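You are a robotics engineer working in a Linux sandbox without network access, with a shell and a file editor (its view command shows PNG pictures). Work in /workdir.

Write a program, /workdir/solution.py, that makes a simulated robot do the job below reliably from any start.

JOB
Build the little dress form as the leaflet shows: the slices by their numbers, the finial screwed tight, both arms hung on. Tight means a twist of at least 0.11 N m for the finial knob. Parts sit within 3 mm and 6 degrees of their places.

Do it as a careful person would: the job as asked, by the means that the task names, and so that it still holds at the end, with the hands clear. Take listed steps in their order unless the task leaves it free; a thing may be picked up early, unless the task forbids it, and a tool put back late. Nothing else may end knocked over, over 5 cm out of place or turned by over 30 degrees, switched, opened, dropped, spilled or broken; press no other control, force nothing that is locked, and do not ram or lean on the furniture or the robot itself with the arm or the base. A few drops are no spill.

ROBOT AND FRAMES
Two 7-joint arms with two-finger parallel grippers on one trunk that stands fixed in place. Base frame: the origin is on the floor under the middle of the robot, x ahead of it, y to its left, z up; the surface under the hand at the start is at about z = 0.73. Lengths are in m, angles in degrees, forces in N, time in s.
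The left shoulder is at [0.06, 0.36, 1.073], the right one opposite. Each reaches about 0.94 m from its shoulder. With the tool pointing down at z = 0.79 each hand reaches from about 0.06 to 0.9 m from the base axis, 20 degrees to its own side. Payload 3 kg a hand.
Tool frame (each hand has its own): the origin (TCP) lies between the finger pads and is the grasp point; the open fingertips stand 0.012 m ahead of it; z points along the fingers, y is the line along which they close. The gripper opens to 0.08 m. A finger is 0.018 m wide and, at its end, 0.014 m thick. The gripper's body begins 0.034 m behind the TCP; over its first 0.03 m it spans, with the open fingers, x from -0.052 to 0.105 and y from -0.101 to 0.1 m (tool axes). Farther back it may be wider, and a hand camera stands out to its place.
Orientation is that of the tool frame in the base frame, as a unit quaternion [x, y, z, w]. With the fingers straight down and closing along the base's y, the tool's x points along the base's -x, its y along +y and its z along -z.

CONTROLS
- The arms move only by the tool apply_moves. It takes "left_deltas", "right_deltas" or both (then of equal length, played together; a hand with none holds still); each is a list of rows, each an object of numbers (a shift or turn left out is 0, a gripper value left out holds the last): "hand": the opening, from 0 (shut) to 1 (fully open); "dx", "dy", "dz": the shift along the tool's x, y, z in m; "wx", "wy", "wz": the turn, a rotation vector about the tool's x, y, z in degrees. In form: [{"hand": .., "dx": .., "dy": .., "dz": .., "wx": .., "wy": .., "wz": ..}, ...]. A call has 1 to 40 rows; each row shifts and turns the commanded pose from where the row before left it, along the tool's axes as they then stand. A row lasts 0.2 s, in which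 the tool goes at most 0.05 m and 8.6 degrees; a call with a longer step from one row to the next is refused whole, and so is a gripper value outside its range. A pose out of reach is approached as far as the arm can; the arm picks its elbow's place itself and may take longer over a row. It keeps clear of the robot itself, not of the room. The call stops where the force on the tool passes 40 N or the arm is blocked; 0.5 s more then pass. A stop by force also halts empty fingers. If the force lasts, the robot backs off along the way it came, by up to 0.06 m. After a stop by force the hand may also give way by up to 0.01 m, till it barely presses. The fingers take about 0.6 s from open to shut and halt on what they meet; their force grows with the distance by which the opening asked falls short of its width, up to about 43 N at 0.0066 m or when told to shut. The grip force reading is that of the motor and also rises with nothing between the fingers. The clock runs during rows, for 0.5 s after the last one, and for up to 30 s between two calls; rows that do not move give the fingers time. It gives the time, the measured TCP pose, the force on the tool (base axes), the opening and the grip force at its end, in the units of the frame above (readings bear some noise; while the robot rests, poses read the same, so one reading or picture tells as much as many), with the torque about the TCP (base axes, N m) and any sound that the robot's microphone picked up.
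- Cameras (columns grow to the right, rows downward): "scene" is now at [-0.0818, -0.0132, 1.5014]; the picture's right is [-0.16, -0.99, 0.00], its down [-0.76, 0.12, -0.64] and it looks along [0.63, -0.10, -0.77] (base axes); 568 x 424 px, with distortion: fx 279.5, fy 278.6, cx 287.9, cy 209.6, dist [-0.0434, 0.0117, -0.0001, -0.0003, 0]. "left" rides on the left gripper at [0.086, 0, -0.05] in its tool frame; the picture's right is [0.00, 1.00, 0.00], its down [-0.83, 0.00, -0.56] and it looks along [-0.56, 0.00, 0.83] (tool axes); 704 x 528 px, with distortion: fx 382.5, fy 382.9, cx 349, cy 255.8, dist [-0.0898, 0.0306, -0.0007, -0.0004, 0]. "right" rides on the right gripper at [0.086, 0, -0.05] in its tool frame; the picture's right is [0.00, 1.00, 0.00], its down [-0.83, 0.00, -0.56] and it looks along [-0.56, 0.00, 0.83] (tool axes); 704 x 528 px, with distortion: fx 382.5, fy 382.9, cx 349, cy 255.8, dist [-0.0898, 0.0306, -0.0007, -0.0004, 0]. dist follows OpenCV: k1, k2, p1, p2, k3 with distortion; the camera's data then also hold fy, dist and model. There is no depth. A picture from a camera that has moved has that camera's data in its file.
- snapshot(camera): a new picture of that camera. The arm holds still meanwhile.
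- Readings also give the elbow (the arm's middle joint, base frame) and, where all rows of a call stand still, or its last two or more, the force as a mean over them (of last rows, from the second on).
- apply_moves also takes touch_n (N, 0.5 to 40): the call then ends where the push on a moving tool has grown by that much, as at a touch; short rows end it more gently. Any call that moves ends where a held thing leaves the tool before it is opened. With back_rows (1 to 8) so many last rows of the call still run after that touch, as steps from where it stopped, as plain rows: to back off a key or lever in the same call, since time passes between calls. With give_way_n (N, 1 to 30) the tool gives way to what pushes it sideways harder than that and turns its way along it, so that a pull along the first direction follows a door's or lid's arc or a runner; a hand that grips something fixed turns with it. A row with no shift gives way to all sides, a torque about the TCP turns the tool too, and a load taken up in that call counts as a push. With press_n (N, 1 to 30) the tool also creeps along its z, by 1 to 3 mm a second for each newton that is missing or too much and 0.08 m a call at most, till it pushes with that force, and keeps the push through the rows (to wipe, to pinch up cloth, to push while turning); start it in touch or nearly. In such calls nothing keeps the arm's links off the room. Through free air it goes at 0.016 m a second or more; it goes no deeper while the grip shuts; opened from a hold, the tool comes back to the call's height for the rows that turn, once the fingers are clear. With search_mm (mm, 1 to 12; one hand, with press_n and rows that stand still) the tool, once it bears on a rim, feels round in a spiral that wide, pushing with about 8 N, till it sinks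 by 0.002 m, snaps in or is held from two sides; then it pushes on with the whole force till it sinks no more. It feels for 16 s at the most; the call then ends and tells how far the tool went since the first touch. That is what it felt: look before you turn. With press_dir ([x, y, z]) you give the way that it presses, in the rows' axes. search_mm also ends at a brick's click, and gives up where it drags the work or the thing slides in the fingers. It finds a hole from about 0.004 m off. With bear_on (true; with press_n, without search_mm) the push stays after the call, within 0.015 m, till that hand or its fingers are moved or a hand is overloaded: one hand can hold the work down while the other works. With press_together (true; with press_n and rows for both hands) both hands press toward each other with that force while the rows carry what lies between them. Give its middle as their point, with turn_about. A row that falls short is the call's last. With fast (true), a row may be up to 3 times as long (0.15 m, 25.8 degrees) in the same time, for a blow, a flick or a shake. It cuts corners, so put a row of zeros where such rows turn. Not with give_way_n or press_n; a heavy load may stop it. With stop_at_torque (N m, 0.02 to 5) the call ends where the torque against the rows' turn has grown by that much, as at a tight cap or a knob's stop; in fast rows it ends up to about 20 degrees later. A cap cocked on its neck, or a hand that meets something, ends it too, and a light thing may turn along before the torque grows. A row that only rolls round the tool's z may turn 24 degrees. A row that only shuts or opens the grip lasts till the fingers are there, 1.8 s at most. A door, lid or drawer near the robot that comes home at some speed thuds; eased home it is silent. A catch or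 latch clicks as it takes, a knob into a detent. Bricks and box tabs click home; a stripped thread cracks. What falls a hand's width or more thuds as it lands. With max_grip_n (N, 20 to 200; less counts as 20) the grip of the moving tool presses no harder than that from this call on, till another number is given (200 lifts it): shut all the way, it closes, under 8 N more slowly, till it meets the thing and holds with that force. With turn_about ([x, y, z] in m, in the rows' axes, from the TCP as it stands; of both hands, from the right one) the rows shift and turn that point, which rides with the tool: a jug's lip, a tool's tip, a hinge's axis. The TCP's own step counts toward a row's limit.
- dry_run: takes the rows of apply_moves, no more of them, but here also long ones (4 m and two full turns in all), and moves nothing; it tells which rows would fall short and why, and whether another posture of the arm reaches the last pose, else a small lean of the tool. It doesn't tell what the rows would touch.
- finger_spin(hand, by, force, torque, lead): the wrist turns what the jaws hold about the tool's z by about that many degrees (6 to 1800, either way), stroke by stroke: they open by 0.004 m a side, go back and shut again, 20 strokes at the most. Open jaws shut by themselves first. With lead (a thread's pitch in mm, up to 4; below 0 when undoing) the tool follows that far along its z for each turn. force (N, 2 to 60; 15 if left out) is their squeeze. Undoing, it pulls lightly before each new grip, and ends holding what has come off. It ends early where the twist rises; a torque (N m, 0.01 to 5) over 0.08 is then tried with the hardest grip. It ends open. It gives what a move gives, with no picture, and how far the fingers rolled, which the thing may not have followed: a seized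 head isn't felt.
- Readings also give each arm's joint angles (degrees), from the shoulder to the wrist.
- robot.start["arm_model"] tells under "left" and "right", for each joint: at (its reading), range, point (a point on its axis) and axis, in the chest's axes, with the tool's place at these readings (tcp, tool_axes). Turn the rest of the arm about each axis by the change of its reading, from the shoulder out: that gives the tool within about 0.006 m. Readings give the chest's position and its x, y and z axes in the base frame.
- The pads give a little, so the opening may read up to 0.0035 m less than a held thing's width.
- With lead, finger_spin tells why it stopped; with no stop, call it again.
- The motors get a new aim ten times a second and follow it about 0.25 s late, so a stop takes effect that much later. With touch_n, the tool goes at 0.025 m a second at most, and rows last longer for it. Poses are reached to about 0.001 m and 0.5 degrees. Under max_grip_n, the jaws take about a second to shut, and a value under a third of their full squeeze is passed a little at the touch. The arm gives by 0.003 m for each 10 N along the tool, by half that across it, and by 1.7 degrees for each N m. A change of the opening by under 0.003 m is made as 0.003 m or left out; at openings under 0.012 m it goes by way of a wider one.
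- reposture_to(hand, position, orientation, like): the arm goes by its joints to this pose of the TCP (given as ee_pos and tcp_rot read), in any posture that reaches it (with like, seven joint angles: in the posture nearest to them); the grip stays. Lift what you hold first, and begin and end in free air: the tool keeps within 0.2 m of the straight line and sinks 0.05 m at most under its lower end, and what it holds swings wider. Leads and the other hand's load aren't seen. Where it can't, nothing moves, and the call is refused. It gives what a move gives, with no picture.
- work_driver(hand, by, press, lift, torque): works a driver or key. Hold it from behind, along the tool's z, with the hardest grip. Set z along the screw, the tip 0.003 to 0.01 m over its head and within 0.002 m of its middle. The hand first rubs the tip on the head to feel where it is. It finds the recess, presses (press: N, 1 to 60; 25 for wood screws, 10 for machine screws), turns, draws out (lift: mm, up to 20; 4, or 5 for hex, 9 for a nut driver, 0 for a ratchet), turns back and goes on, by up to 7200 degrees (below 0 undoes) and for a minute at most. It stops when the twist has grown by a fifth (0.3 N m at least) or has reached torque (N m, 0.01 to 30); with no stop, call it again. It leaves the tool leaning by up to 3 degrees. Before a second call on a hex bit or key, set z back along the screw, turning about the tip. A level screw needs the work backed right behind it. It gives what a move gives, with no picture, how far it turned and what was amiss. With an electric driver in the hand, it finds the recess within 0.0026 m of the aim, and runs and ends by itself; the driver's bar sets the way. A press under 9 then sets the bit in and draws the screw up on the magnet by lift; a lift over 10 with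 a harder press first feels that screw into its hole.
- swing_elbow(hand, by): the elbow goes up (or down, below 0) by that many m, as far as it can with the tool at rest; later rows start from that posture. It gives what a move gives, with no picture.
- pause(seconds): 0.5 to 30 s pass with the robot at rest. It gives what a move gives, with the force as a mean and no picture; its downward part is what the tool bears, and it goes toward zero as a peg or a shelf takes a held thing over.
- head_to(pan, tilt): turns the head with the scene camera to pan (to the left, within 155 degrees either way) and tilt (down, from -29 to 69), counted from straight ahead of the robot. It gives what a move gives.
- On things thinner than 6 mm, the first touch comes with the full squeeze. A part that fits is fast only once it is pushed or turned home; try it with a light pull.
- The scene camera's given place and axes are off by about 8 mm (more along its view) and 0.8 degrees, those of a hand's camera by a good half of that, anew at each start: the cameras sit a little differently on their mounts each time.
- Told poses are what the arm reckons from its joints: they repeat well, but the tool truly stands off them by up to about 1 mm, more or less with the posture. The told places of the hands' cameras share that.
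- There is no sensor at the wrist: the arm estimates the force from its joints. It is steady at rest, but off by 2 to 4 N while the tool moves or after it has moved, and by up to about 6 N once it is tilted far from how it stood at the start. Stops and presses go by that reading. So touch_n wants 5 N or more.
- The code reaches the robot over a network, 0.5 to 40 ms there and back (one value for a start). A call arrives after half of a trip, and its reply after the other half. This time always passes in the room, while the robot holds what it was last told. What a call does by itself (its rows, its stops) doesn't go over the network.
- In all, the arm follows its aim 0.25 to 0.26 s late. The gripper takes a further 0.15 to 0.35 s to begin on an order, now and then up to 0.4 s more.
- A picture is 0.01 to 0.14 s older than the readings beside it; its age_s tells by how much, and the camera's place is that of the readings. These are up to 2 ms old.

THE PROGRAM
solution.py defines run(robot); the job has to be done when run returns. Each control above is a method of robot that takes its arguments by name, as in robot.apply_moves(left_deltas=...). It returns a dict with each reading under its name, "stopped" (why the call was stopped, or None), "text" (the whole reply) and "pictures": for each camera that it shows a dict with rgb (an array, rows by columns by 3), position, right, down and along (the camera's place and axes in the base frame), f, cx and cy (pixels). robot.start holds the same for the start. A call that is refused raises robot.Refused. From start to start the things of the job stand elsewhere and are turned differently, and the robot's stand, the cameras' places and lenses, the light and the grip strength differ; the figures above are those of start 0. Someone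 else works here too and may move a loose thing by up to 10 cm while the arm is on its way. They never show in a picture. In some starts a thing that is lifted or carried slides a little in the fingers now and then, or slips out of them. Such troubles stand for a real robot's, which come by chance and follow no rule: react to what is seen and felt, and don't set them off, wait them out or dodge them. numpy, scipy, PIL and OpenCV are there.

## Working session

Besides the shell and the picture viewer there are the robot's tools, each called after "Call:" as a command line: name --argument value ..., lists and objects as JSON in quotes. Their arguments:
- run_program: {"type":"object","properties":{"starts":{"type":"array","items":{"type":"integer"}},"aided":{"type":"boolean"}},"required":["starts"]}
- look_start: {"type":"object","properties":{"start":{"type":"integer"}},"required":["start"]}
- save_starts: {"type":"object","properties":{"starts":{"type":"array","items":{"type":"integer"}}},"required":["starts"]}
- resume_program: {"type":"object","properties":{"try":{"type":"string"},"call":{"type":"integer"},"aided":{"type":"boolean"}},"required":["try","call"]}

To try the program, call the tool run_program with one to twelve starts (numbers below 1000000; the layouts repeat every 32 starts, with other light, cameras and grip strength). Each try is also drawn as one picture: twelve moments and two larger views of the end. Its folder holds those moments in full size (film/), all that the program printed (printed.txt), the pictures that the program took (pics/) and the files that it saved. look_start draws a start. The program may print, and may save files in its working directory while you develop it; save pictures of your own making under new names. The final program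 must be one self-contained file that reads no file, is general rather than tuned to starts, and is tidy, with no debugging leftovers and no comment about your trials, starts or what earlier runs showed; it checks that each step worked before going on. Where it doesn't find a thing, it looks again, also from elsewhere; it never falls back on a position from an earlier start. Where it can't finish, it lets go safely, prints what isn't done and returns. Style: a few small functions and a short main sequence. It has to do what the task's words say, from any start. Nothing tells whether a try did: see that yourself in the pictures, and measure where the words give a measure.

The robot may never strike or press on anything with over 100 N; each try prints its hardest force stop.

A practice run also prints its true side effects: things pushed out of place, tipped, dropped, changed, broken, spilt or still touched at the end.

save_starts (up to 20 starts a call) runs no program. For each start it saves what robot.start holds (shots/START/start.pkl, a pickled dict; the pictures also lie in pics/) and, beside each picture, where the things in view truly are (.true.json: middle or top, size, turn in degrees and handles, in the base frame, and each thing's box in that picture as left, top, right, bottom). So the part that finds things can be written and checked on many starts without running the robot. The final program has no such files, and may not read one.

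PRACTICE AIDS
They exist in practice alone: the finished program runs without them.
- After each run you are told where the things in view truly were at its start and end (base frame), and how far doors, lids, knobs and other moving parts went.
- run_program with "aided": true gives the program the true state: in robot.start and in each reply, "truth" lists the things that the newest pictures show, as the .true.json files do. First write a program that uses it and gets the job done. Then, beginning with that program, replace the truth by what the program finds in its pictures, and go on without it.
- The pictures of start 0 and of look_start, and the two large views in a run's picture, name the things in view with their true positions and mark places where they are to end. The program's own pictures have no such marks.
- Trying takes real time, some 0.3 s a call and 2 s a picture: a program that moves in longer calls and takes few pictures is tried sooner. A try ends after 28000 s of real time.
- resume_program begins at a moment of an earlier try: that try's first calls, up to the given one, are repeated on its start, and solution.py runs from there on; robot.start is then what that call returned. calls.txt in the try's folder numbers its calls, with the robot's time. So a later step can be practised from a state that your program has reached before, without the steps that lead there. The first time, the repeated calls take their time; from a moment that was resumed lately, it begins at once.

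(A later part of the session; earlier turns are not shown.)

```bash
cd /workdir; cat src/g_room.py src/h_plan.py
```

```text
# ---------------------------------------------------------------- keeping clear of things

def box(xs, ys, zs):
    """The low and the high corner."""
    return np.array([xs, ys, zs], float).T * MM


HAND_BODY = np.array([box((-26, 26), (-105, 105), (-60, -32)), box((-35, 35), (-106, 106), (-115, -54)),
                      box((-55, 0), (-25, 25), (-110, -46)), box((0, 80), (-10, 10), (-100, -48)),
                      box((68, 108), (-20, 20), (-72, -31))])
SIDE_ROOM = 0.65


def hand_boxes(gap):
    inner = gap / 2 / MM
    finger = np.array([box((-9.3, 9.3), (inner, inner + 15), (-8, 12.1)), box((-12, 12), (inner + 5, inner + 29), (-36, -8))])
    return np.concatenate([HAND_BODY, finger, finger * (1, -1, 1)])


def box_corners(boxes):
    return np.concatenate([block(*corners.T) for corners in boxes])


def box_distance(boxes, points):
    beyond = abs(points - boxes.mean(1, keepdims=True)) - np.ptp(boxes, axis=1, keepdims=True) / 2
    return norm(beyond.clip(0), axis=2).min(0)


# Along the forearm, which bulges to the left: how far to that side, how far back from the wrist, and the radius.
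FOREARM_BALLS = MM * np.array([(0, 0, 68), (75, 0, 68), (75, 60, 60), (45, 120, 70), (20, 180, 75), (0, 250, 75), (0, 320, 85)])


def link_balls(elbow, wrist, tool):
    """Balls (centre and radius) that cover the arm from its elbow to its hand."""
    forearm = wrist[:3, 3] + FOREARM_BALLS[:, :2] @ (wrist[:3, 1], -elbow[:3, 2])
    centres = np.r_[apply(elbow, [(0, -0.055, 0), (0, 0.055, 0)]), forearm, apply(tool, np.outer((-0.14, -0.19, -0.24), UP))]
    return np.c_[centres, np.r_[0.085, 0.085, FOREARM_BALLS[:, 2], 0.06, 0.065, 0.06]]


def arm_balls(frames, gap):
    """Balls that cover an arm and its hand."""
    points = apply(frames[2], np.concatenate([block(*np.linspace(*corners, 4).T) for corners in hand_boxes(gap)]))
    return np.r_[link_balls(*frames), np.c_[points, np.full(len(points), 0.008)]]


def shape_balls(shape, pose):
    return np.c_[apply(pose, shape.sparse), np.full(len(shape.sparse), shape.cell / 2 + MM)]


class Room:
    """Where things are, and how the arms get about between them."""

    def __init__(self, robot):
        self.robot, self.hands = robot, [Hand(robot, "left"), Hand(robot, "right")]
        self.places, self.mounted, self.begun, self.tried = {}, [], set(), Counter()
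        self.board, self.floor = shift(0.6, 0, BOARD_Z), 1.0

    def other(self, hand):
        return self.hands[hand is self.hands[0]]

    def wariness(self, name, hand, grip):
        """What counts against a grip that has been tried before."""
        return self.tried[name, hand.side, grip.pose.tobytes()] / 2

    def things(self, *without):
        """The shapes and poses of the things that no hand holds."""
        without = [*without, *(hand.load for hand in self.hands)]
        return [(SHAPES[name], pose) for name, pose in self.places.items() if name not in without]

    def obstacles(self, focus=None, without=()):
        """Balls that cover the things that no hand holds, finely near the focus."""
        found = [np.zeros((0, 4))]
        for shape, pose in self.things(*without):
            balls = shape_balls(shape, pose)
            if focus is not None and shape.radius < 0.2:
                fine = np.c_[apply(pose, shape.points), np.full(len(shape.points), 1.5 * MM)]
                balls = np.r_[fine[norm(fine[:, :3] - focus, axis=1) < 0.06], balls[norm(balls[:, :3] - focus, axis=1) > 0.055]]
            found.append(balls)
        return np.concatenate(found)

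    def other_arm(self, hand):
        """Balls that cover the other arm and what it holds."""
        other = self.other(hand)
        balls = arm_balls(other.forward(other.joints), other.gap)
        return np.r_[balls, shape_balls(SHAPES[other.load], other.pose @ other.hold)] if other.load else balls

    def hand_clearance(self, tool, boxes, obstacles):
        """How far boxes that ride with the tool stay from the obstacles, the table and the wall."""
        corners = apply(inv(self.board) @ tool, box_corners(boxes))
        off_board = (abs(corners[:, :2]) > SHAPES["board"].box[1, :2] + 3 * MM).any(1)
        height = corners[:, 2] + BOARD_Z - self.floor + off_board * (BOARD_Z - TABLE_Z)
        near = obstacles[norm(obstacles[:, :3] - tool[:3, 3], axis=1) < 0.2 + obstacles[:, 3]]
        return min(height.min(), SIDE_ROOM - abs(corners[:, 1]).max(),
                   np.min(box_distance(boxes, apply(inv(tool), near[:, :3])) - near[:, 3], initial=0.05))

    def arm_clearance(self, frames, obstacles):
        balls = link_balls(*frames)
        room = np.minimum(balls[:, 2] - self.floor, SIDE_ROOM + 0.02 - abs(apply(inv(self.board), balls[:, :3])[:, 1]))
        free = np.min(cdist(balls[:, :3], obstacles[:, :3]) - obstacles[:, 3], axis=1, initial=1)
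        return (np.minimum(room, free) - balls[:, 3]).min()

    def posture_clearance(self, frames, gap, obstacles):
        return min(self.hand_clearance(frames[2], hand_boxes(gap), obstacles), self.arm_clearance(frames, obstacles))

    def route(self, hand, goal):
        """Postures by which the arm gets to the goal posture, clear of everything."""
        obstacles = np.r_[self.obstacles(), self.other_arm(hand)]

        def clearance(joints):
            frames = hand.forward(joints)
            load = self.hand_clearance(frames[2] @ hand.hold, SHAPES[hand.load].boxes, obstacles) if hand.load else 1
            return min(load, self.posture_clearance(frames, hand.gap, obstacles))

        @functools.cache
        def overhang(joints):
            """How far a load is held out in front of the table."""
            return max(0, SHAPES["board"].box[0, 0] - (inv(self.board) @ hand.forward(joints)[2])[0, 3]) if hand.load else 0

        def cost(path):
            return sum(map(span, path, path[1:])) + sum(0.05 + 5 * overhang(joints) for joints in set(path))

        @functools.cache
        def clear(a, b, margin):
            for joints in np.linspace(a, b, int(span(a, b) / 0.02) + 2):
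                if clearance(joints) < min(margin, *(least + 0.1 * span(joints, end) for end, least in ends.items())):
                    return False
            return True

        start, goal = tuple(hand.joints), tuple(goal)
        ends = {end: min(clearance(end) * np.array([0.6, 1]) - 2 * MM).clip(None, 0.012) for end in (start, goal)}
        for sprinkled in (0, 50):
            outs = [[end] + [tuple(joints) for joints in hand.raised(end, sprinkled)] for end in (start, goal)]
            paths = [(start, first, *middle, last, goal) for first, last in itertools.product(*outs)
                     for middle in ((), (tuple(hand.rest),))]
            for path in sorted(paths, key=cost):
                if (clear(*path[:2], ends[start]) and clear(*path[-2:], ends[goal])
                        and all(clear(a, b, 0.025) for a, b in zip(path[1:-2], path[2:-1]))):
                    return [np.array(b) for a, b in zip(path, path[1:]) if a != b]
        raise Trouble("the %s arm has no free way" % hand.side)


# ---------------------------------------------------------------- choosing grips

# Where the parts belong, seen from the stand, in the leaflet's order; the finial at the start of its thread.
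THREAD = 0.006
SEATS = {"stand": UPRIGHT, **{name: shift(z=0.075 + 0.02 * i) for i, name in enumerate(SLICES)}}
SEATS.update(neck=shift(z=0.235), disc=shift(z=0.261), finial=shift(z=0.2656 + THREAD))
SEATS.update({arm: turn("z", 180 * i) @ shift(0.037, 0, 0.235) for i, arm in enumerate(ARMS)})
HOVER, PLAY, EMPTY, LOOSE = 0.045, 0.014, 0.004, 1.5

# pose: the tool as seen from the part; exact: firm enough to fit the part with.
Grip = namedtuple("Grip", "pose width cost exact")
Reach = namedtuple("Reach", "hand grip pose joints cost")


def pinches(centre, width, yaws, tilts=(0,), depths=(0,), cost=0.0, skews=(0,)):
    """Grips across a part at a centre (mm), with the fingers tilted about the line along which they close."""
    return [Grip(shift(*np.multiply(centre, MM)) @ turn("z", yaw) @ DOWN @ turn("y", tilt) @ turn("z", skew) @ shift(z=-depth * MM),
                 width * MM, cost + abs(tilt) / 60 + (depth - depths[0]) / 20, cost < LOOSE)
            for yaw, tilt, depth, skew in itertools.product(yaws, tilts, depths, skews)]


def slice_grips(number):
    front, back = OUTLINES[number - 1:number + 1, 1:].max(0)
    grips = [grip for x, cost in ((0, 0.5), (-18, LOOSE), (18, LOOSE))
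             for grip in pinches((x, (back - front) / 2, 10), front + back, (0, 180), range(-21, 36, 7), (4.5, 8.5), cost)
             + pinches((x, (back - front) / 2, 10), front + back, (0, 180), range(144, 217, 18), (5, 9), cost + LOOSE)]
    x, width = (0, 12) if number == len(SLICES) else (0.9, 37.5)
    grips += pinches((x, 0, 35.6), width, (90, 270), (-50, 50), cost=2 * LOOSE)
    if number == len(SLICES):
        return grips + pinches((0, 0, 25), 12, (0, 180), depths=(8,)) + pinches((0, 0, 25), 12, (90, 270), depths=(8,), cost=0.4)
    return (grips + pinches((x, 0, 24), width, (90, 270), depths=(9,))
            + pinches((14, 0, 27), 11.3, range(0, 360, 20), range(-40, 41, 20), (6, 9), LOOSE + 0.5))


GRIPS = {name: slice_grips(i + 1) for i, name in enumerate(SLICES)}
GRIPS["stand"] = (pinches((0, 1.5, 71.5), 55, (0, 180), range(-30, 31, 15))
                  + pinches((0.9, 0, 82), 37.5, (90, 270), (-20, 0, 20), (6, 8.5), 1))
GRIPS["neck"] = pinches((0, 0, 14), 30, (0,), range(-90, 91, 15), (0, 3, 8))
GRIPS["disc"] = pinches((0, 0, 2.3), 28.7, (0,), (-15, 0, 15), (6, 10.4))
GRIPS["finial"] = (pinches((0, 0, 15.5), 22, (0,), range(-90, 91, 10), (0, 3, 6, 10))
                   + pinches((0, 0, 15.5), 25, (0,), range(-90, 91, 30), (3, 8), LOOSE + 1.5, (-40, -20, 20, 40))
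                   + pinches((0, 0, 14.5), 29, (0,), (-90, 90), (7, 10), LOOSE, (-90, 90)))
GRIPS[ARMS[0]] = GRIPS[ARMS[1]] = pinches((22, 0, 4), 22, (0, 180), range(-50, 51, 10)) + [
    grip for z in (-45, -65) for grip in pinches((25.5, 0, z), 19, (90, 270), (-110, -90, -70, 70, 90, 110), (4.5, 8), LOOSE)]


def way_to(name, pose):
    """The poses through which a part comes down to a place."""
    aside = shift(0.025 if name in ARMS and pose[2, 2] > 0.9 else 0)
    return [shift(z=HOVER) @ pose @ aside, shift(z=HOVER / 2) @ pose, pose]


def backed(tool):
    return tool @ shift(z=-HOVER)


def twins(name, pose):
    """The poses in which a part looks the same."""
    if name not in ROUND:
        return [pose]
    level = heading(pose[2, :2]) + 180 if abs(pose[2, 2]) < 0.9 else 0
    return [pose @ turn("z", level + yaw) for yaw in range(0, 360, 15)]


class Site:
    """A place where a part lies or is to lie, in any of some poses, and the ways a hand can hold it there."""

    def __init__(self, room, name, poses, margin=0.4 * MM):
        self.room, self.name, self.poses, self.margin, self.known = room, name, poses, margin, {}
        shape = SHAPES[name]
        self.others = room.obstacles(apply(poses[0], shape.middle), [name])
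        self.obstacles = np.r_[self.others, np.c_[apply(poses[0], shape.points), np.zeros(len(shape.points))]]

    def reach(self, hand, grip):
        """The easiest way for the hand to hold the part here with the grip, or None."""
        key = hand.side, grip.pose.tobytes()
            outward = unit((self.poses[0][:3, 3] - hand.shoulder) * (1, 1, 0))
            poses = sorted(self.poses, key=lambda pose: ((pose @ grip.pose)[:3, [0, 2]].T @ outward) @ (0.3, -1))
            self.known[key] = next(filter(None, (self.attempt(hand, grip, pose) for pose in poses)), None)

    def attempt(self, hand, grip, pose):
        tool = pose @ grip.pose
        wrist = norm(tool[:3, 3] - WRIST[2] * tool[:3, 2] - hand.shoulder)
        if tool[2, 2] > 0.1 or abs(tool[2, 1]) > 0.45 or wrist > 0.8 or norm(tool[:2, 3] - hand.shoulder[:2]) < 0.17:
            return None
        tools, boxes = [step @ grip.pose for step in way_to(self.name, pose)], hand_boxes(min(grip.width + PLAY, 0.08))
        if any(self.room.hand_clearance(tool, boxes, self.obstacles) < self.margin for tool in tools[::-1]):
            return None
        joints, strain = hand.postures(tools)
        if joints is None or self.room.arm_clearance(hand.forward(joints[-1]), self.others) < 5 * MM:
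            return None
        crowding = max(0, 1 - self.room.hand_clearance(tools[-1], HAND_BODY, self.others) / 0.015)
        return Reach(hand, grip, pose, joints[0], strain / 2 + crowding + angle(tools[0][:3, 2], -UP) / 60)


def cheapest(*sites, suits=lambda grip: True):
    """The best way to hold a part at the first of the sites with a grip that also serves at the others."""
    room, name, best = sites[0].room, sites[0].name, (np.inf, None)
    for grip in sorted(filter(suits, GRIPS[name]), key=lambda grip: grip.cost):
        for hand in room.hands if grip.cost < best[0] else ():
            reaches = list(itertools.takewhile(bool, (site.reach(hand, grip) for site in sites)))
            cost = grip.cost + sum(reach.cost for reach in reaches) + room.wariness(name, hand, grip)
            if len(reaches) == len(sites) and cost < best[0]:
                best = cost, reaches
    return best[1]


def exact(grip):
    return grip.exact


def lying(room, name):
    """The site where a part is now."""
    return Site(room, name, twins(name, room.places[name]))


def free_spots(room, name, berth):
    """Places on the board that leave a berth around a part, the handiest first."""
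    shape, here = SHAPES[name], room.places[name][:3, 3]
    spots = apply(room.board, block(np.arange(-0.1, 0.101, 0.01), np.arange(-0.38, 0.381, 0.01), (0,)))
    left = cdist(spots[:, :2], room.obstacles(without=[name])[:, :2]).min(1) - norm(shape.corners[:, :2], axis=1).max()
    spans = np.array([norm((spots - hand.shoulder)[:, :2], axis=1) for hand in room.hands])
    cost = norm(spots - here, axis=1) / 5 + np.maximum(abs(spans - 0.55) - 0.17, 0).sum(0) - left.clip(None, 0.05)
    if name != "stand":
        cost += np.maximum(0.2 - norm(spots - room.places["stand"][:3, 3], axis=1), 0)
    chosen = []
    for index in np.argsort(cost):
        if left[index] > berth and len(chosen) < 12 and all(norm(spots[index] - spot) > 0.035 for spot in chosen):
            chosen.append(spots[index])
    return chosen


def stopovers(room, name, margin=0.4 * MM):
    """Sites on the board where a part can be put down, upright or as it lies; a slice that is on edge, leaning a little."""
    rest = min(KINDS[name][1], key=lambda rest: angle(rest[2, :3], room.places[name][2, :3]))
    if name in SLICES and abs(rest[2, 1]) > 0.9:
        ways = [turn("x", 20 * rest[2, 1])]
    else:
        ways = [rest] if name in ARMS or rest is UPRIGHT else [UPRIGHT, rest]
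    lies = [turn("z", yaw) @ way for way in ways for yaw in range(0, 1 if name in ROUND and way is UPRIGHT else 360, 30)]
    for spot, lie in itertools.product(free_spots(room, name, 0.012), lies):
        yield Site(room, name, twins(name, settled(SHAPES[name], shift(*spot) @ lie, room.board)), margin)


def go_together(first, second):
    """Whether both hands can have hold of a part with these grips."""
    boxes = hand_boxes(first.width + PLAY)
    points = np.concatenate([block(*np.linspace(*corners, 8).T) for corners in hand_boxes(second.width + PLAY)])
    return box_distance(boxes, apply(inv(first.pose) @ second.pose, points)).min() > 6 * MM


def plan_fetch(start, goal):
    """How to take a part up for the goal; if it is overturned, also the grips with which the other hand can take it over."""
    direct, room, options = cheapest(start, goal, suits=exact), goal.room, []
    if direct or start.name in ROUND or start.poses[0][2, 2] > 0.7:
        return direct and (direct[0], [])
    for hand, grip in itertools.product(room.hands, GRIPS[start.name]):
        reach = start.reach(hand, grip)
        takers = [taker for taker in filter(exact, GRIPS[start.name])
                  if reach and goal.reach(room.other(hand), taker) and go_together(grip, taker)]
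        if takers:
            options.append((grip.cost + reach.cost + room.wariness(start.name, hand, grip), (reach, takers)))
    return min(options, key=lambda option: option[0], default=(0, None))[1]


def plan_stopover(room, name, goal):
    """How to take a part up and put it down on the board where it can be gripped for the goal."""
    start = lying(room, name)
    for site in stopovers(room, name) if cheapest(start) else ():
        reaches = cheapest(start, site)
        if reaches and plan_fetch(Site(goal.room, name, site.poses), goal):
            return reaches
    raise Trouble("no grip is found for the " + name)


def plan_meeting(room, hand, ways):
    """Where the hand can hold its part over the board while the other's tool goes one of some ways, as seen from the part.

    Gives the postures of the hand and of the other, and the number of the way.
    """
    hands, obstacles, holder = (hand, room.other(hand)), room.obstacles(), inv(hand.hold)
    turns = Rotation.random(2000, random_state=0).as_matrix()
    pointing = [(0.4, -0.65 * either.sign, -0.65) for either in hands]
    ease = np.array([turns @ holder[:3, 2] @ pointing[0] + turns @ way[0][:3, 2] @ pointing[1] for way in ways])
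    for height, x, y in itertools.product((0.2, 0.3, 0.42), (0.0, -0.07), (0.2, -0.2, 0.1, -0.1, 0)):
        for index, lie in zip(*np.unravel_index(np.argsort(-ease, axis=None)[:40], ease.shape)):
            pose = shift(*apply(room.board, (x, y * hand.sign, height)))
            pose[:3, :3] = turns[lie]
            found = [either.postures([pose @ tool for tool in way]) for either, way in zip(hands, ([holder, backed(holder)], ways[index]))]
            if max(strain for _, strain in found) < 2.5:
                frames = [[either.forward(q) for q in joints] for either, (joints, _) in zip(hands, found)]
                if (min(room.posture_clearance(each, 0.08, obstacles) for each in frames[0] + frames[1]) > 0.02
                        and room.arm_clearance(frames[0][0], arm_balls(frames[1][-1], 0.08)) > 0.02
                        and room.arm_clearance(frames[1][-1], arm_balls(frames[0][0], 0.08)) > 0.02):
                    return found[0][0][0], found[1][0][0], index
    raise Trouble("the hands cannot meet")


def built_up_to(room, part, stand):
    """The room as it will be when a part's turn has come, with the stand at that pose."""
    future, earlier = copy.copy(room), list(SEATS)[:list(SEATS).index(part)]
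    future.places = {**room.places, **{name: stand @ SEATS[name] for name in earlier}}
    return future


def serves(room, stand):
    """Whether both arms could be hung on with the stand at that pose."""
    future = built_up_to(room, ARMS[0], stand)
    return all(cheapest(Site(future, arm, [stand @ SEATS[arm]]), lying(future, arm)) for arm in ARMS)


def plan_stand(room):
    """How to bring the stand within reach."""
    stand, start = room.places["stand"], lying(room, "stand")
    for berth, yaw in itertools.product((0.03, 0.01), (0, 25, -25, 50, -50, 75, -75)):
        for spot in free_spots(room, "stand", berth)[:5]:
            pose = placed(stand @ turn("z", yaw), spot)
            reaches = cheapest(start, Site(room, "stand", [pose]))
            if reaches and serves(room, pose):
                return reaches
    raise Trouble("there is no place within reach for the stand")
```

```bash
cd /workdir; cat src/i_look.py src/j_carry.py
```

```text
# ---------------------------------------------------------------- getting about and looking

RACK = shift(0.1, -0.355) @ turn("z", 90)
HOLDERS = {"disc": shift(-0.115, 0, 0.0085), **{arm: RACK @ turn("z", 180 * i) @ shift(0.037, 0, 0.095) for i, arm in enumerate(ARMS)}}
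# For the left hand: a point of the board, and the camera's distance, yaw and pitch.
OUTLOOKS = (((0, 0.33), 0.36, 0, 65), ((0, 0.08), 0.36, -10, 65), ((-0.05, 0.12), 0.29, -80, 48),
            ((-0.1, 0.2), 0.27, 0, 88), ((-0.07, 0.3), 0.29, 80, 52))
STRIDES = (55,) * 6 + (150,)


def travel(room, hand, joints):
    """Takes the arm to a posture by a free way."""
    for goal in room.route(hand, joints):
        for via in np.linspace(hand.joints, goal, int(np.max(abs(goal - hand.joints) / STRIDES)) + 2)[1:]:
            hand.assume(via)


def park(room, hand):
    if span(hand.joints, hand.rest) > 0.05:
        travel(room, hand, hand.rest)


def approach(room, hand, joints):
    park(room, room.other(hand))
    travel(room, hand, joints)


def outlook(room, hand, point, distance, yaw, pitch):
    """A posture, if there is a safe one, in which the hand's camera looks at the point."""
    tool = turn("z", yaw) @ turn("y", pitch - 55.8) @ DOWN
    tool = placed(tool @ MOUNT, point) @ shift(z=-distance) @ inv(MOUNT)
    joints = hand.postures([tool])[0]
    if joints is not None and room.posture_clearance(hand.forward(joints[0]), 0.08, room.obstacles()) > 0.02:
        return joints[0]


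def look_from(room, hand, point, distance, yaw, pitch):
    """Pictures of a point (one or none), from that side or one near it."""
    for further, aside in itertools.product((0, 0.06), (0, 20, -20, 45, -45)):
        joints = outlook(room, hand, point, distance + further, yaw + aside, pitch)
        if joints is not None:
            approach(room, hand, joints)
            return [hand.look()]
    return []


def look_over_board(room, hand, aside=0):
    hand.fingers(0.08)
    return [view for (x, y), distance, yaw, pitch in OUTLOOKS
            for view in look_from(room, hand, apply(room.board, (x, y * hand.sign, 0)), distance, yaw * hand.sign + aside, pitch)]


def look_over_room(room):
    """Finds the board and the leaflet with the head's camera."""
    for pan, tilt in ((0, 48), (-12, 42), (12, 55)):
        room.robot.head_to(pan=pan, tilt=tilt)
        picture = room.robot.snapshot(camera="scene")["pictures"]["scene"]
        view = View(picture, told_pose(picture))
        board = find_board([view])
        if board is not None:
            room.board = fit(SHAPES["board"], board, [view], (20, 20, 1, 0.1, 0.1, 2))[0]
            view.cast = colour_cast([view], room.board)
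            rating, room.places["leaflet"] = find_leaflet(view, room.board)
            if rating > 0.5:
                return
    raise Trouble("the board and the leaflet are not seen")


def survey(room):
    """Sets the hands' cameras right by the board's grid, and finds everything on the table."""
    for hand in room.hands:
        park(room, hand)
    look_over_room(room)
    room.floor, views, told = BOARD_Z + 0.11, [], room.board
    for hand in room.hands:
        own = look_over_board(room, hand)
        error, hand.board = calibrate(own)
        hand.mount, hand.cast = MOUNT @ error, colour_cast(own, hand.board)
        for view in own:
            view.cast = hand.cast
        views += own
    left, right = (hand.board for hand in room.hands)
    room.floor, room.board = BOARD_Z, left @ screw(unscrew(inv(left) @ right) / 2)
    room.places.update(leaflet=room.board @ inv(told) @ room.places["leaflet"], rack=room.board @ RACK)
    for name, holder in HOLDERS.items():
        room.places[name] = room.board @ holder
    missing = [name for name in SEATS if not spot(room, name, views, room.board)]
    for name in missing:
        hunt(room, name)


def spot(room, name, views, board, within=None):
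    """Notes where the pictures show a part: at its last place, else near that or anywhere on the table."""
    shape, last, others = SHAPES[name], room.places.get(name), room.things(name)
    rating, pose = 0, None
    if last is not None:
        close = nearest(views, apply(last, shape.middle))
        rating, pose = best_of(judge(name, way, close, (3, 3, 1, 2, 2, 5), 10, others) for way in either_way(name, last))
    if rating < CERTAIN or name == "finial":
        area = grid_around(placed(board, np.r_[last[:2, 3], board[2, 3]]), within, within) if within else grid_around(board @ shift(0.08), 0.28, 0.6)
        rating, pose = best_of([(rating, pose), search(name, views, area, board, others)])
    if rating >= SEEN:
        room.places[name] = pose
    return rating >= SEEN


def look_around(room, point):
    """Pictures of a point from two sides, and the board's pose as that hand reckons it."""
    hand = min(room.hands, key=lambda hand: norm(point - hand.shoulder))
    hand.fingers(0.08)
    outward = heading(point - hand.shoulder)
    return [view for aside in (-50, 50) for view in look_from(room, hand, point, 0.28, outward + aside, 65)], hand.board


def hunt(room, name):
    """Looks for a part from more and more places: around its last place, on top of the form, all over the table."""
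    if name in room.places and spot(room, name, *look_around(room, np.r_[room.places[name][:2, 3], BOARD_Z]), 0.2):
        return
    if room.mounted:
        top = room.places[room.mounted[-1]]
        room.places[name] = shift(z=0.02) @ top
        views, board = look_around(room, top[:3, 3])
        if spot(room, name, views, shift(z=SEATS[room.mounted[-1]][2, 3] + SHAPES[room.mounted[-1]].box[1, 2]) @ board, 0.05):
            return
    room.places.pop(name, None)
    for aside in (30, -30):
        if spot(room, name, [view for hand in room.hands for view in look_over_board(room, hand, aside)], room.board):
            return
    raise Trouble("the %s is not found" % name)


# ---------------------------------------------------------------- taking parts up and putting them down

def see_hold(hand, view):
    """Notes how the part sits in the fingers, which squash a soft part; False if it is not seen there."""
    if hand.gap < EMPTY:
        return False
    squashed = hand.pose @ stretch((0, 1, 0), np.clip((hand.gap + MM) / hand.grip.width, 0.7, 1)) @ hand.hold
    steady = judge(hand.load, squashed, [view], (0.5, 0.5, 0.5, 1, 1, 1), 5, trust=0.5, squeeze=hand.pose[:3, 1])
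    slid = refit(hand.load, squashed, [view], squeeze=hand.pose[:3, 1])
    rating, pose = slid if slid[0] > steady[0] + 0.05 else steady
    if rating >= SEEN:
        hand.hold = inv(hand.pose) @ unstretched(pose, SHAPES[hand.load].middle)
        view.screens.append((SHAPES[hand.load], pose))
    return rating >= SEEN


def check_hold(hand):
    """A picture that shows the part in the fingers."""
    view = hand.look()
    if not see_hold(hand, view):
        raise Trouble("the %s is not in the fingers" % hand.load)
    return view


def straddle(hand, grip, way):
    """Brings the open fingers down the way."""
    hand.fingers(grip.width + PLAY)
    hand.move(way[0])
    if not hand.move(*way[1:], rest=2, touch_n=8):
        hand.move(*way[1::-1])
        raise Trouble("the fingers met something")


def take(room, name, reach):
    """Grips a part and lifts it; False if it turns out to lie elsewhere."""
    hand, grip = reach.hand, reach.grip
    room.tried[name, hand.side, grip.pose.tobytes()] += 1
    hand.fingers(0.08)
    approach(room, hand, reach.joints)
    if not spot(room, name, [hand.look()], hand.board, 0.06):
        hunt(room, name)
        return False
    reach = lying(room, name).reach(hand, grip)
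    if not reach or apart(hand.forward(reach.joints)[2], hand.pose) > 0.04:
        return False
    way = [pose @ grip.pose for pose in way_to(name, reach.pose)]
    straddle(hand, grip, way)
    hand.fingers(0, max_grip_n=200 if name == "stand" else 30)
    hand.load, hand.hold, hand.grip = name, inv(hand.pose) @ reach.pose, grip
    hand.move(*way[1::-1])
    check_hold(hand)
    return True


def release(room, hand, way):
    """Lets go of the part where it is, and draws back along the way."""
    room.places[hand.load], hand.load = hand.pose @ hand.hold, None
    hand.fingers(min(hand.grip.width, hand.gap + 6 * MM) + PLAY)
    hand.move(*way, step=0.01)
    hand.fingers(0.08)


def put_down(room, reach):
    """Sets the part down; one that has slid in the fingers, on its lowest corner."""
    hand, name = reach.hand, reach.hand.load
    approach(room, hand, reach.joints)
    see_hold(hand, hand.look())
    tool = inv(hand.hold) if apart(inv(hand.hold), reach.grip.pose) < 0.01 else reach.grip.pose
    way = [pose @ tool for pose in way_to(name, reach.pose)]
    held, lying_there = (apply(pose, SHAPES[name].corners)[:, 2].min() for pose in (way[2] @ hand.hold, reach.pose))
    hand.move(way[1])
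    hand.move(shift(z=lying_there - held - 1.5 * MM) @ way[2], touch_n=6)
    release(room, hand, way[1::-1])
    room.places[name] = reach.pose


def move_part(room, name, start, goal):
    if take(room, name, start):
        put_down(room, goal)


def meet(room, hand, ways):
    """Brings the held part and the other hand to the start of one of some ways; gives its number."""
    own, others, index = plan_meeting(room, hand, ways)
    approach(room, hand, own)
    travel(room, room.other(hand), others)
    return index


def hand_over(room, hand, grips):
    """Passes the held part on to the other hand, which takes it with one of the grips."""
    other, name = room.other(hand), hand.load
    grip = grips[meet(room, hand, [[backed(grip.pose), grip.pose] for grip in grips])]
    check_hold(hand)
    view = other.look()
    view.screens += hand.finger_shapes()
    rating, pose = judge(name, hand.pose @ hand.hold, [view], (2, 2, 2, 1, 1, 1), 12, trust=0.5)
    pose = pose if rating >= SEEN else hand.pose @ hand.hold
    straddle(other, grip, [backed(pose @ grip.pose), pose @ grip.pose])
    other.fingers(0, max_grip_n=30)
    if other.gap < grip.width / 2:
        other.fingers(grip.width + PLAY)
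        other.move(backed(other.pose))
        raise Trouble("the other hand did not get hold of the " + name)
    release(room, hand, [backed(hand.pose)])
    other.load, other.hold, other.grip = name, inv(other.pose) @ pose, grip
    park(room, hand)
    check_hold(other)
    return other


def fetch(room, name, goals):
    """Takes a part up with a grip that can bring it to one of the goals; gives the hand."""
    for _ in range(6):
        goal = Site(room, name, goals)
        reach, takers = plan_fetch(lying(room, name), goal) or (None, None)
        if not reach:
            move_part(room, name, *plan_stopover(room, name, goal))
        elif take(room, name, reach):
            return hand_over(room, reach.hand, takers) if takers else reach.hand
    raise Trouble("the %s could not be taken up" % name)


def set_aside(room, hand):
    """Frees a hand: puts down what it holds, or looks for what it has lost."""
    name = hand.load
    hand.fingers(0)
    if hand.gap < EMPTY:
        room.places[name], hand.load = settled(SHAPES[name], hand.pose @ hand.hold, room.board), None
        hand.fingers(0.08)
        return hunt(room, name)
    back = [Site(room, name, twins(name, room.places[name]), -3 * MM)]
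    sites = back if name in ARMS and hand.grip.exact else itertools.chain(stopovers(room, name, -2 * MM), back)
    reach = next(filter(None, (site.reach(hand, hand.grip) for site in sites)), None)
    if not reach:
        raise Trouble("there is no place to put the %s down" % name)
    put_down(room, reach)
```

```bash
cd /workdir; cat src/k_build.py src/l_main.py; cat dev/z_dev.py dev/e_full.py dev/e7.py dev/mk.sh dev/lg.sh dev/L.sh dev/sm.sh
```

```text
# ---------------------------------------------------------------- building

CARRIERS = {**dict(zip(list(SEATS)[1:], SEATS)), "finial": "neck", **dict.fromkeys(ARMS, "shoulder")}
RIMS = {"neck": 3 * MM, "disc": 8 * MM, "finial": 1.5 * MM, **dict.fromkeys(ARMS, 11 * MM)}
TWIST = 0.2


def seats(room, name):
    """The poses in which a part can sit on the form."""
    seat = room.places[CARRIERS[name]] @ inv(SEATS[CARRIERS[name]]) @ SEATS[name]
    return [seat @ turn("z", yaw) for yaw in range(0, 360, 90)] if name == "neck" else twins(name, seat)


def sight(room, name, view, yaws=(0,)):
    """Notes just where a part of the form is."""
    spread, others = (2, 2, 1, 0.1, 0.1, 0.1 if name in ROUND else 2), room.things(name)
    rating, pose = best_of(judge(name, room.places[name] @ turn("z", yaw), [view], spread, 12, others, 0.5) for yaw in yaws)
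    if rating < SEEN:
        raise Trouble("the %s is not seen on the form" % name)
    room.places[name] = placed(turn("z", heading(pose[:3, 0])), pose[:3, 3])


def find_form(room):
    """Looks whether the form has been moved, by its topmost oval part."""
    name = [part for part in room.mounted if part == "stand" or part in SLICES][-1]
    last = room.places[name]
    views, board = look_around(room, last[:3, 3])
    if judge(name, last, views, (2, 2, 1, 1, 1, 4), 10, room.things(name), 0.5)[0] < SEEN:
        level = placed(board, np.r_[last[:2, 3], board[2, 3] + SEATS[name][2, 3]])
        rating, pose = search(name, views, grid_around(level, 0.15, 0.15), level)
        if rating >= SEEN:
            now = placed(last @ turn("z", wrap(heading(pose[:3, 0]) - heading(last[:3, 0]), 180)), np.r_[pose[:2, 3], last[2, 3]])
            room.places.update({part: now @ inv(last) @ room.places[part] for part in room.mounted})


def line_up(room, hand):
    """Holds the part just over its seat, looking at both; gives the seat and the tool's way to it."""
    name = hand.load
    reach = Site(room, name, seats(room, name), -MM).reach(hand, hand.grip)
    if not reach:
        raise Trouble("the %s cannot be brought to its seat" % name)
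    approach(room, hand, reach.joints)
    view, carrier = check_hold(hand), CARRIERS[name]
    if name in SLICES and len(view.outline(SHAPES[carrier], room.places[carrier])[0]) < 120:
        hand.move(shift(z=0.02) @ hand.aim @ shift(-0.035))
        view = check_hold(hand)
    sight(room, carrier, view)
    seat = min(seats(room, name), key=lambda seat: apart(seat, reach.pose))
    hand.move(*(pose @ inv(hand.hold) for pose in way_to(name, seat)[:2]))
    check_hold(hand)
    way = [pose @ inv(hand.hold) for pose in way_to(name, seat)]
    hand.move(way[1], rest=2)
    return seat, way


def drop_on(hand, way):
    """Loosens the grip at the tips of the pegs, so that the squashed slice springs back and slides down."""
    hand.move(shift(z=5.5 * MM) @ way[2], step=2 * MM, rest=2, touch_n=6)
    hand.fingers(hand.grip.width + 2 * MM)
    hand.move(shift(z=-3 * MM) @ way[2], step=2 * MM, touch_n=7)


def push_on(hand, way):
    """Lowers the part, and feels for the way in if it stops on the rim."""
    hand.move(shift(z=-2 * MM) @ way[2], step=2 * MM, touch_n=6)
    if (hand.pose - way[2])[2, 3] > RIMS[hand.load]:
        slanted = {"press_dir": (-hand.pose[2, :3]).tolist()} if angle(hand.pose[:3, 2], -UP) > 4 else {}
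        hand.move(rest=4, press_n=10, search_mm=2, **slanted)


def find_socket(room, hand):
    """Notes how the neck's square socket is turned in the fingers; the other hand's camera looks at it."""
    meet(room, hand, [[turn("z", yaw) @ turn("x", 12) @ turn("z", roll) @ shift(z=-0.19) @ inv(MOUNT)]
                      for yaw in range(0, 360, 45) for roll in range(0, 360, 45)])
    view, ring = room.other(hand).look(), lathe(*[(radius, 0) for radius in (6.5, 7.2, 7.9, 8.6)], count=72) * MM
    squashed = hand.pose @ stretch((0, 1, 0), (hand.gap + MM) / hand.grip.width) @ hand.hold
    pose = fit(SHAPES["neck"], squashed, [view], (3, 3, 3, 1, 1, 1), 10, squeeze=hand.pose[:3, 1])[0]
    brightness = view.sample(view.project(apply(pose, ring))).sum(1)
    squareness = brightness @ np.exp(4j * np.arctan2(ring[:, 1], ring[:, 0])) / brightness.sum()
    if abs(squareness) < 0.1:
        raise Trouble("the neck's socket is not seen")
    yaw = turn("z", np.angle(squareness, deg=True) / 4)
    hand.hold, hand.grip = hand.hold @ yaw, hand.grip._replace(pose=inv(yaw) @ hand.grip.pose)


def is_seated(room, name, seat, hand):
    """Sees whether a part sits at its seat: from above, and in doubt from the side, as an arm needs it."""
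    views, middle = [], apply(seat, SHAPES[name].middle)
    outward = heading(middle - hand.shoulder)
    broadside = outward + wrap(heading(seat[:3, 1]) - outward, 180)
    for yaw in (None, broadside, outward)[name in ARMS:]:
        views += [hand.look()] if yaw is None else look_from(room, hand, middle, 0.2, yaw, 40)
        rating, pose = refit(name, seat, views, screens=room.things(name)) if views else (0, None)
        if rating >= SEEN:
            skew = max(angle(pose[:3, axis], seat[:3, axis]) for axis in ((2,) if name in ROUND else (0, 2)))
            seated = (abs(pose - seat)[:3, 3] < (4 * MM, 4 * MM, 2 * MM)).all() and skew < 5
            room.places[name] = seat if seated else pose
            if seated or (rating > CERTAIN and skew > 8):
                return seated
    return False


def mount(room, name):
    """Fetches a part and fits it to the form."""
    if name in room.begun:
        hunt(room, name)
    room.begun.add(name)
    hand = fetch(room, name, seats(room, name))
    if name == "neck":
        find_socket(room, hand)
    seat, way = line_up(room, hand)
    (drop_on if name in SLICES else push_on)(hand, way)
    release(room, hand, way[1::-1])
    if not is_seated(room, name, seat, hand):
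        raise Trouble("the %s did not go into its place" % name)
    room.mounted.append(name)


def come_over(room, name, **options):
    """Brings an open hand over a round part of the form."""
    reaches = cheapest(lying(room, name), **options)
    if not reaches:
        raise Trouble("the %s is out of reach" % name)
    reaches[0].hand.fingers(0.08)
    approach(room, reaches[0].hand, reaches[0].joints)
    return reaches[0]


def tighten(room):
    """Screws the finial down till the twist is reached."""
    hand, grip, pose, _, _ = come_over(room, "finial", suits=lambda grip: grip.cost == 0)
    sight(room, "neck", hand.look())
    seat = placed(pose, seats(room, "finial")[0][:3, 3] - THREAD * UP)
    way = [shift(z=2 * MM) @ step @ grip.pose for step in way_to("finial", seat)]
    straddle(hand, grip, way)
    for _ in range(6):
        tight = hand.spin(by=1800, lead=1, torque=TWIST)
        hand.move(placed(hand.pose, way[0 if tight else 2][:3, 3]))
        if tight:
            break
    if not (tight and is_seated(room, "finial", seat, hand)):
        raise Trouble("the finial did not go down tight")


def straighten(room):
    """Screwing winds the slices up within the play of their pegs; turns them back by the neck, a little too far at first."""
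    for _ in range(4):
        hand, grip, pose, _, _ = come_over(room, "neck")
        sight(room, "shoulder", hand.look(), range(-20, 21, 5))
        twist = wrap(heading(room.places["stand"][:3, 0]) - heading(room.places["shoulder"][:3, 0]))
        if abs(twist) < 2.5:
            return
        pose = placed(pose, seats(room, "neck")[0][:3, 3])
        straddle(hand, grip, [step @ grip.pose for step in way_to("neck", pose)])
        hand.fingers(0, max_grip_n=20)
        yaws = np.sign(twist) * np.r_[0:abs(twist) + 15:3, abs(twist) + np.r_[15:-1:-3, 3]]
        hand.move(*(pose @ turn("z", yaw) @ grip.pose for yaw in yaws))
        room.places["shoulder"] = room.places["shoulder"] @ turn("z", twist)
        hand.fingers(grip.width + PLAY)
        hand.move(shift(z=HOVER) @ hand.pose, step=0.01)
    raise Trouble("the slices stay twisted")


# ---------------------------------------------------------------- the job

def place_stand(room):
    """Has a close look at the stand, and moves it if the arms could not be hung on where it is."""
    for _ in range(4):
        top = apply(room.places["stand"], SEATS["hem"][:3, 3])
        hand = min(room.hands, key=lambda hand: norm(top - hand.shoulder))
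        if not spot(room, "stand", look_from(room, hand, top, 0.17, heading(top - hand.shoulder), 55), hand.board, 0.15):
            hunt(room, "stand")
        elif serves(room, room.places["stand"]):
            room.mounted.append("stand")
            return
        else:
            move_part(room, "stand", *plan_stand(room))
    raise Trouble("the stand could not be brought within reach")


def make_room(room):
    """Moves the parts away that the growing form would leave no grip on."""
    for name in list(SEATS)[1:]:
        for _ in range(3):
            stand = room.places["stand"]
            nearer = shift(*0.012 * (unit((room.places[name] - stand)[:3, 3]) + UP)) @ stand
            if not cheapest(lying(built_up_to(room, name, nearer), name)):
                future = built_up_to(room, name, stand)
                move_part(room, name, *plan_stopover(room, name, Site(future, name, seats(future, name))))


def free_hands(room):
    for hand in room.hands:
        if hand.load:
            set_aside(room, hand)
        hand.fingers(0.08)


def persist(room, step):
    """Does a step; after trouble, frees the hands, looks at the form and starts the step afresh."""
    for attempt in range(ATTEMPTS):
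        try:
            if attempt:
                free_hands(room)
            if attempt > 1 and room.mounted:
                find_form(room)
            return step(room)
        except (Trouble, room.robot.Refused) as trouble:
            print("Trouble:", trouble)
    raise Trouble("no attempt worked")


def stand_clear(room):
    free_hands(room)
    for hand in room.hands:
        park(room, hand)


def mounting(*names):
    return {"mounting the " + name: functools.partial(mount, name=name) for name in names}


ATTEMPTS = 6
STEPS = {"finding the parts": survey, "placing the stand": place_stand, "making room around the stand": make_room,
         **mounting(*SLICES, "neck", "disc", "finial"), "tightening the finial": tighten,
         "straightening the slices": straighten, **mounting(*ARMS), "straightening the form": straighten}


def run(robot):
    room, undone = Room(robot), list(STEPS)
    with contextlib.suppress(Trouble):
        while undone:
            persist(room, STEPS[undone[0]])
            undone.pop(0)
    with contextlib.suppress(Trouble):
        persist(room, stand_clear)
    print("Not done: " + ", ".join(undone) if undone else "The dress form is built.")


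# ================================================================ dev wrapper
import pickle, os, time, sys, json, traceback
np.set_printoptions(suppress=True, precision=2, linewidth=220)
T0 = time.time(); LOG = open("log.txt", "w"); NOW = dict(n=0, truth={}, room=None, t=0)
def log(*a): print("[%d]" % NOW["n"], *a, file=LOG, flush=True)
def six(a, b, m=np.zeros(3)): a, b = unstretched(a, m), unstretched(b, m); return np.r_[(apply(a, m) - apply(b, m)) * 1e3, np.degrees(unscrew(a @ inv(b))[3:])].round(2)
KEY = {'neck': 'form neck', 'disc': 'neck disc', 'stand': 'dress form stand', 'first arm': 'form arm', 'second arm': 'form arm', 'leaflet': 'dress form leaflet'}
def tdiff(name, pose):
    c = [t for t in NOW["truth"].get("last", []) if t["name"].startswith(KEY.get(name, name))]
    if not c or pose is None: return ""
    m = apply(pose, SHAPES[name].middle); t = min(c, key=lambda t: norm(m - t["centre"]))
    return "T %s yaw %.1f tilt %.1f/%s" % (((m - t["centre"]) * 1e3).round(1), wrap(heading(pose[:3, 0]) - t["yaw"]), angle(pose[:3, 2], UP), t["tilt"])
class Proxy:
    def __init__(s, r): s.r, s.start, s.Refused = r, r.start, r.Refused
    def __getattr__(s, k):
        def f(**kw):
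            NOW["n"] += 1
            try: r = getattr(s.r, k)(**kw)
            except s.r.Refused as e: NOW["n"] -= 1; log("REFUSED", k, str(e)[:300]); raise
            if k == "snapshot": NOW["truth"]["last"] = r.get("truth") or []; NOW["pic"] = r["pictures"][kw["camera"]]
            NOW["t"] = r.get("time", NOW["t"])
            x = [l[:260] for l in r["text"].split("\n") if l and not l.startswith(("right_", "left_", "chest", "head", "time", "stops so", "left joints", "right joints"))]
            if x and k != "snapshot": log("  ", k, " | ".join(x))
            return r
        return f
def wrapf(name, after=None, before=None, cls=None):
    f = getattr(cls, name) if cls else globals()[name]
    def g(*a, **k):
        if before: before(*a, **k)
        r = f(*a, **k)
        if after: after(r, *a, **k)
        return r
    setattr(cls, name, g) if cls else globals().__setitem__(name, g)
def F(h): return "F%s M%s gap %.1f/%.0f" % (np.array(h.reply[h.side + "_ft_force"]), np.array(h.reply[h.side + "_wrist_torque"]), h.gap * 1e3, h.reply[h.side + "_grip_force"])
wrapf("move", lambda r, h, *g, **k: log("  move", h.side[0], {a: b for a, b in k.items() if a not in ("step", "rest")}, "err", six(h.pose, g[-1] if g else h.aim), F(h)), cls=Hand)
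wrapf("fingers", lambda r, h, gap, **k: log("  fingers %.0f" % (gap * 1e3), k, F(h)) if gap < .079 else None, cls=Hand)
wrapf("travel", lambda r, room, h, q: log("  travel", h.side[0], q.round(), "dq %.1f" % abs(h.joints - q).max(), "t %.0f" % NOW["t"]))
def state(room): return dict(n=NOW["n"], places=dict(room.places), board=room.board, floor=room.floor, extra={k: v for k, v in room.__dict__.items() if k not in ("places", "board", "floor", "hands", "robot")},
    hands=[{k: v for k, v in h.__dict__.items() if k not in ("robot", "reply")} for h in room.hands])
def save_view(v, h):
    os.makedirs("v", exist_ok=True); p = dict(NOW["pic"]); p["rgb"] = cv2.imencode(".png", p["rgb"])[1]
    pickle.dump(dict(pic=p, pose=v.pose, cast=v.cast, side=h.side, tool=h.pose, gap=h.gap, state=plain(state(NOW["room"])), truth=NOW["truth"]["last"]), open("v/%d.pkl" % NOW["n"], "wb"))
def plain(s):
    for h in s["hands"]: h["grip"] = h["grip"] and tuple(h["grip"])
    return s
wrapf("look", lambda v, h: save_view(v, h), cls=Hand)
DEPTH = [0]
def _s(*a, **k): DEPTH[0] += 1
def _e(r, kind, *a, **k): DEPTH[0] -= 1; log("  search", kind, "%.2f" % r[0], tdiff(kind, r[1]))
wrapf("search", _e, _s)
wrapf("judge", lambda r, kind, pose, *a, **k: DEPTH[0] or log("  judge", kind, "%.2f" % r[0], six(r[1], pose, SHAPES[kind].middle), tdiff(kind, r[1])))
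def gd(r): return "%s w%.0f tilt %.0f cost %.2f" % (r.hand.side, r.grip.width * 1e3, np.degrees(np.arcsin((r.pose @ r.grip.pose)[2, 0])), r.cost + r.grip.cost)
wrapf("take", None, lambda room, name, r: log("TAKE", name, gd(r)))
wrapf("put_down", None, lambda room, r: log("PUT", r.pose[:3, 3], gd(r)))
wrapf("hunt", None, lambda room, name: log("HUNT", name))
wrapf("spin", lambda r, h, **k: log("  spin", r, repr(h.stopped), F(h)), cls=Hand)
wrapf("push_on", lambda r, h, way: log("HEIGHT", ((h.pose - way[2])[:3, 3] * 1e3).round(1)))
wrapf("drop_on", lambda r, h, way: log("HEIGHT", ((h.pose - way[2])[:3, 3] * 1e3).round(1)))
wrapf("is_seated", lambda r, room, name, *a: log("SEATED", name, r))
wrapf("see_hold", lambda r, h, *v: log("  hold", (unscrew(h.hold @ h.grip.pose) * [1e3, 1e3, 1e3, 57.3, 57.3, 57.3]).round(2)))
def mark(tag):
    log("MARK", tag, "real %.0f" % (time.time() - T0)); pickle.dump(plain(state(NOW["room"])), open("state_%d.pkl" % NOW["n"], "wb"))
def restore(room, path):
    s = pickle.load(open(path, "rb")); room.places, room.board, room.floor = s["places"], s["board"], s["floor"]; room.__dict__.update(s["extra"])
    for h, d in zip(room.hands, s["hands"]): h.__dict__.update(d); h.grip = h.grip and Grip(*h.grip)
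    NOW["n"] = s.get("n", 42)
def start(robot, path=None):
    robot = Proxy(robot); room = NOW["room"] = Room(robot)
    if path: restore(room, path)
    return robot, room
_assume = Hand.assume
def _a(h, q):
    q0 = h.joints
    try: _assume(h, q)
    except Exception:
        log("ASSUME FAIL from", q0, "want", q.round(1), "got", h.joints, "stopped", h.stopped, six(h.pose, h.forward(q)[2])); raise
Hand.assume = _a

def guarded(f):
    def g(robot):
        try: f(robot)
        except Exception:
            log(traceback.format_exc()); print("EXC", repr(sys.exc_info()[1])[:200], "call", NOW["n"])
    return g
wrapf("refit", lambda r, kind, pose, *a, **k: (DEPTH.__setitem__(0, DEPTH[0] - 1), log("  refit", kind, "%.2f" % r[0], "s %.3f" % np.linalg.det(r[1]), six(r[1], pose, SHAPES[kind].middle), tdiff(kind, r[1]))), _s)

_init = Room.__init__
def _i(s, robot): _init(s, robot); NOW["room"] = s
Room.__init__ = _i
def _p(room, step): log("STEP", [k for k, v in STEPS.items() if v is step], "t %.0f" % NOW["t"])
wrapf("persist", lambda r, room, step: mark("done"), _p)
_print = print
def print(*a, **k):
    if "file" not in k: log("PRINT", *a)
    if "file" in k or not str(a[0]).startswith("Trouble"): _print(*a, **k)
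_run = run
@guarded
def run(robot): _run(Proxy(robot))

def toss(room, name, tilt, height, axis="x", k=0):
    reach = cheapest(lying(room, name))[0]; hand = reach.hand
    while not take(room, name, reach): reach = cheapest(lying(room, name))[0]; hand = reach.hand
    best = None
    for height, spot in itertools.product(height + np.arange(0, .2, .03), free_spots(room, name, 0.03)[:4]):
        for yaw in range(0, 360, 30):
            pose = shift(*spot) @ shift(z=height) @ turn("z", yaw) @ turn(axis, tilt)
            q, s = hand.postures([pose @ inv(hand.hold)])
            if q is not None and room.posture_clearance(hand.forward(q[0]), .08, room.obstacles()) > .01 and (not best or s < best[0]): best = s, q[0]
        if best: break
    approach(room, hand, best[1]); hand.fingers(.08); hand.robot.pause(seconds=2)
    room.places[name], hand.load = settled(SHAPES[name], hand.pose @ hand.hold, room.board), None
    hand.move(shift(z=.05) @ hand.aim); log("TOSSED", name); hunt(room, name)
@guarded
def run(robot):
    if abs(robot.start["left_ee_pos"][0] - .6795) > .001: return _run(Proxy(robot))
    if robot.start["time"] > 0:
        robot, room = start(robot, "/workdir/runs/030_start1/state_283.pkl")
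        for name, tilt in zip(ARMS, (0, 30)):
            toss(room, name, tilt, .16); mark("tossed"); persist(room, STEPS["mounting the " + name])
        persist(room, STEPS["mounting the neck"])
    else:
        robot, room = start(robot)
        for step in list(STEPS)[:2]: persist(room, STEPS[step])
        for name, tilt in zip(SLICES, (-115, -95, -125, -100)):
            toss(room, name, tilt, .12, "x"); mark("tossed"); persist(room, STEPS["mounting the " + name])
    persist(room, stand_clear)
#!/bin/bash
# usage: mk.sh [devfiles...]   -> /workdir/solution.py
cd /workdir/dev; cat ../src/[a-y]_*.py "$@" > /workdir/solution.py
python3 -m py_compile /workdir/solution.py
#!/bin/bash
d=$(ls -d /workdir/runs/* | tail -1); [ -n "$1" ] && d=$(ls -d /workdir/runs/$1* | head -1)
sed 's/; the commanded.*//; s/: the force on the tool changed by as much as was asked//; s/.press_dir.: \[[^]]*\]/dir/; s/ M\[[^]]*\]//; s/  */ /g' $d/log.txt | cut -c1-200
#!/bin/bash
cd /workdir/dev; ./lg.sh $1 | awk -F'[][]' -v a=$2 -v b=$3 '$2>=a && $2<=b' | grep -v "travel\|fingers 8" | cut -c1-${4:-170}
#!/bin/bash
# summary of runs with prefix $1
for d in $(ls -d /workdir/runs/$1*); do echo "== $(basename $d) $(grep MARK $d/log.txt | tail -1)"; grep "PRINT\|HUNT\|PUT\|REFUSED\|False\|Error\|ASSUME\|thud\|crack\|left the\|slid\|blocked\|leant" $d/log.txt | grep -v "spin False" | cut -c1-${2:-170}; grep HEIGHT $d/log.txt | sed 's/.*\[.* \(.*\)\]/\1/' | tr '\n' ' '; echo; done
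```

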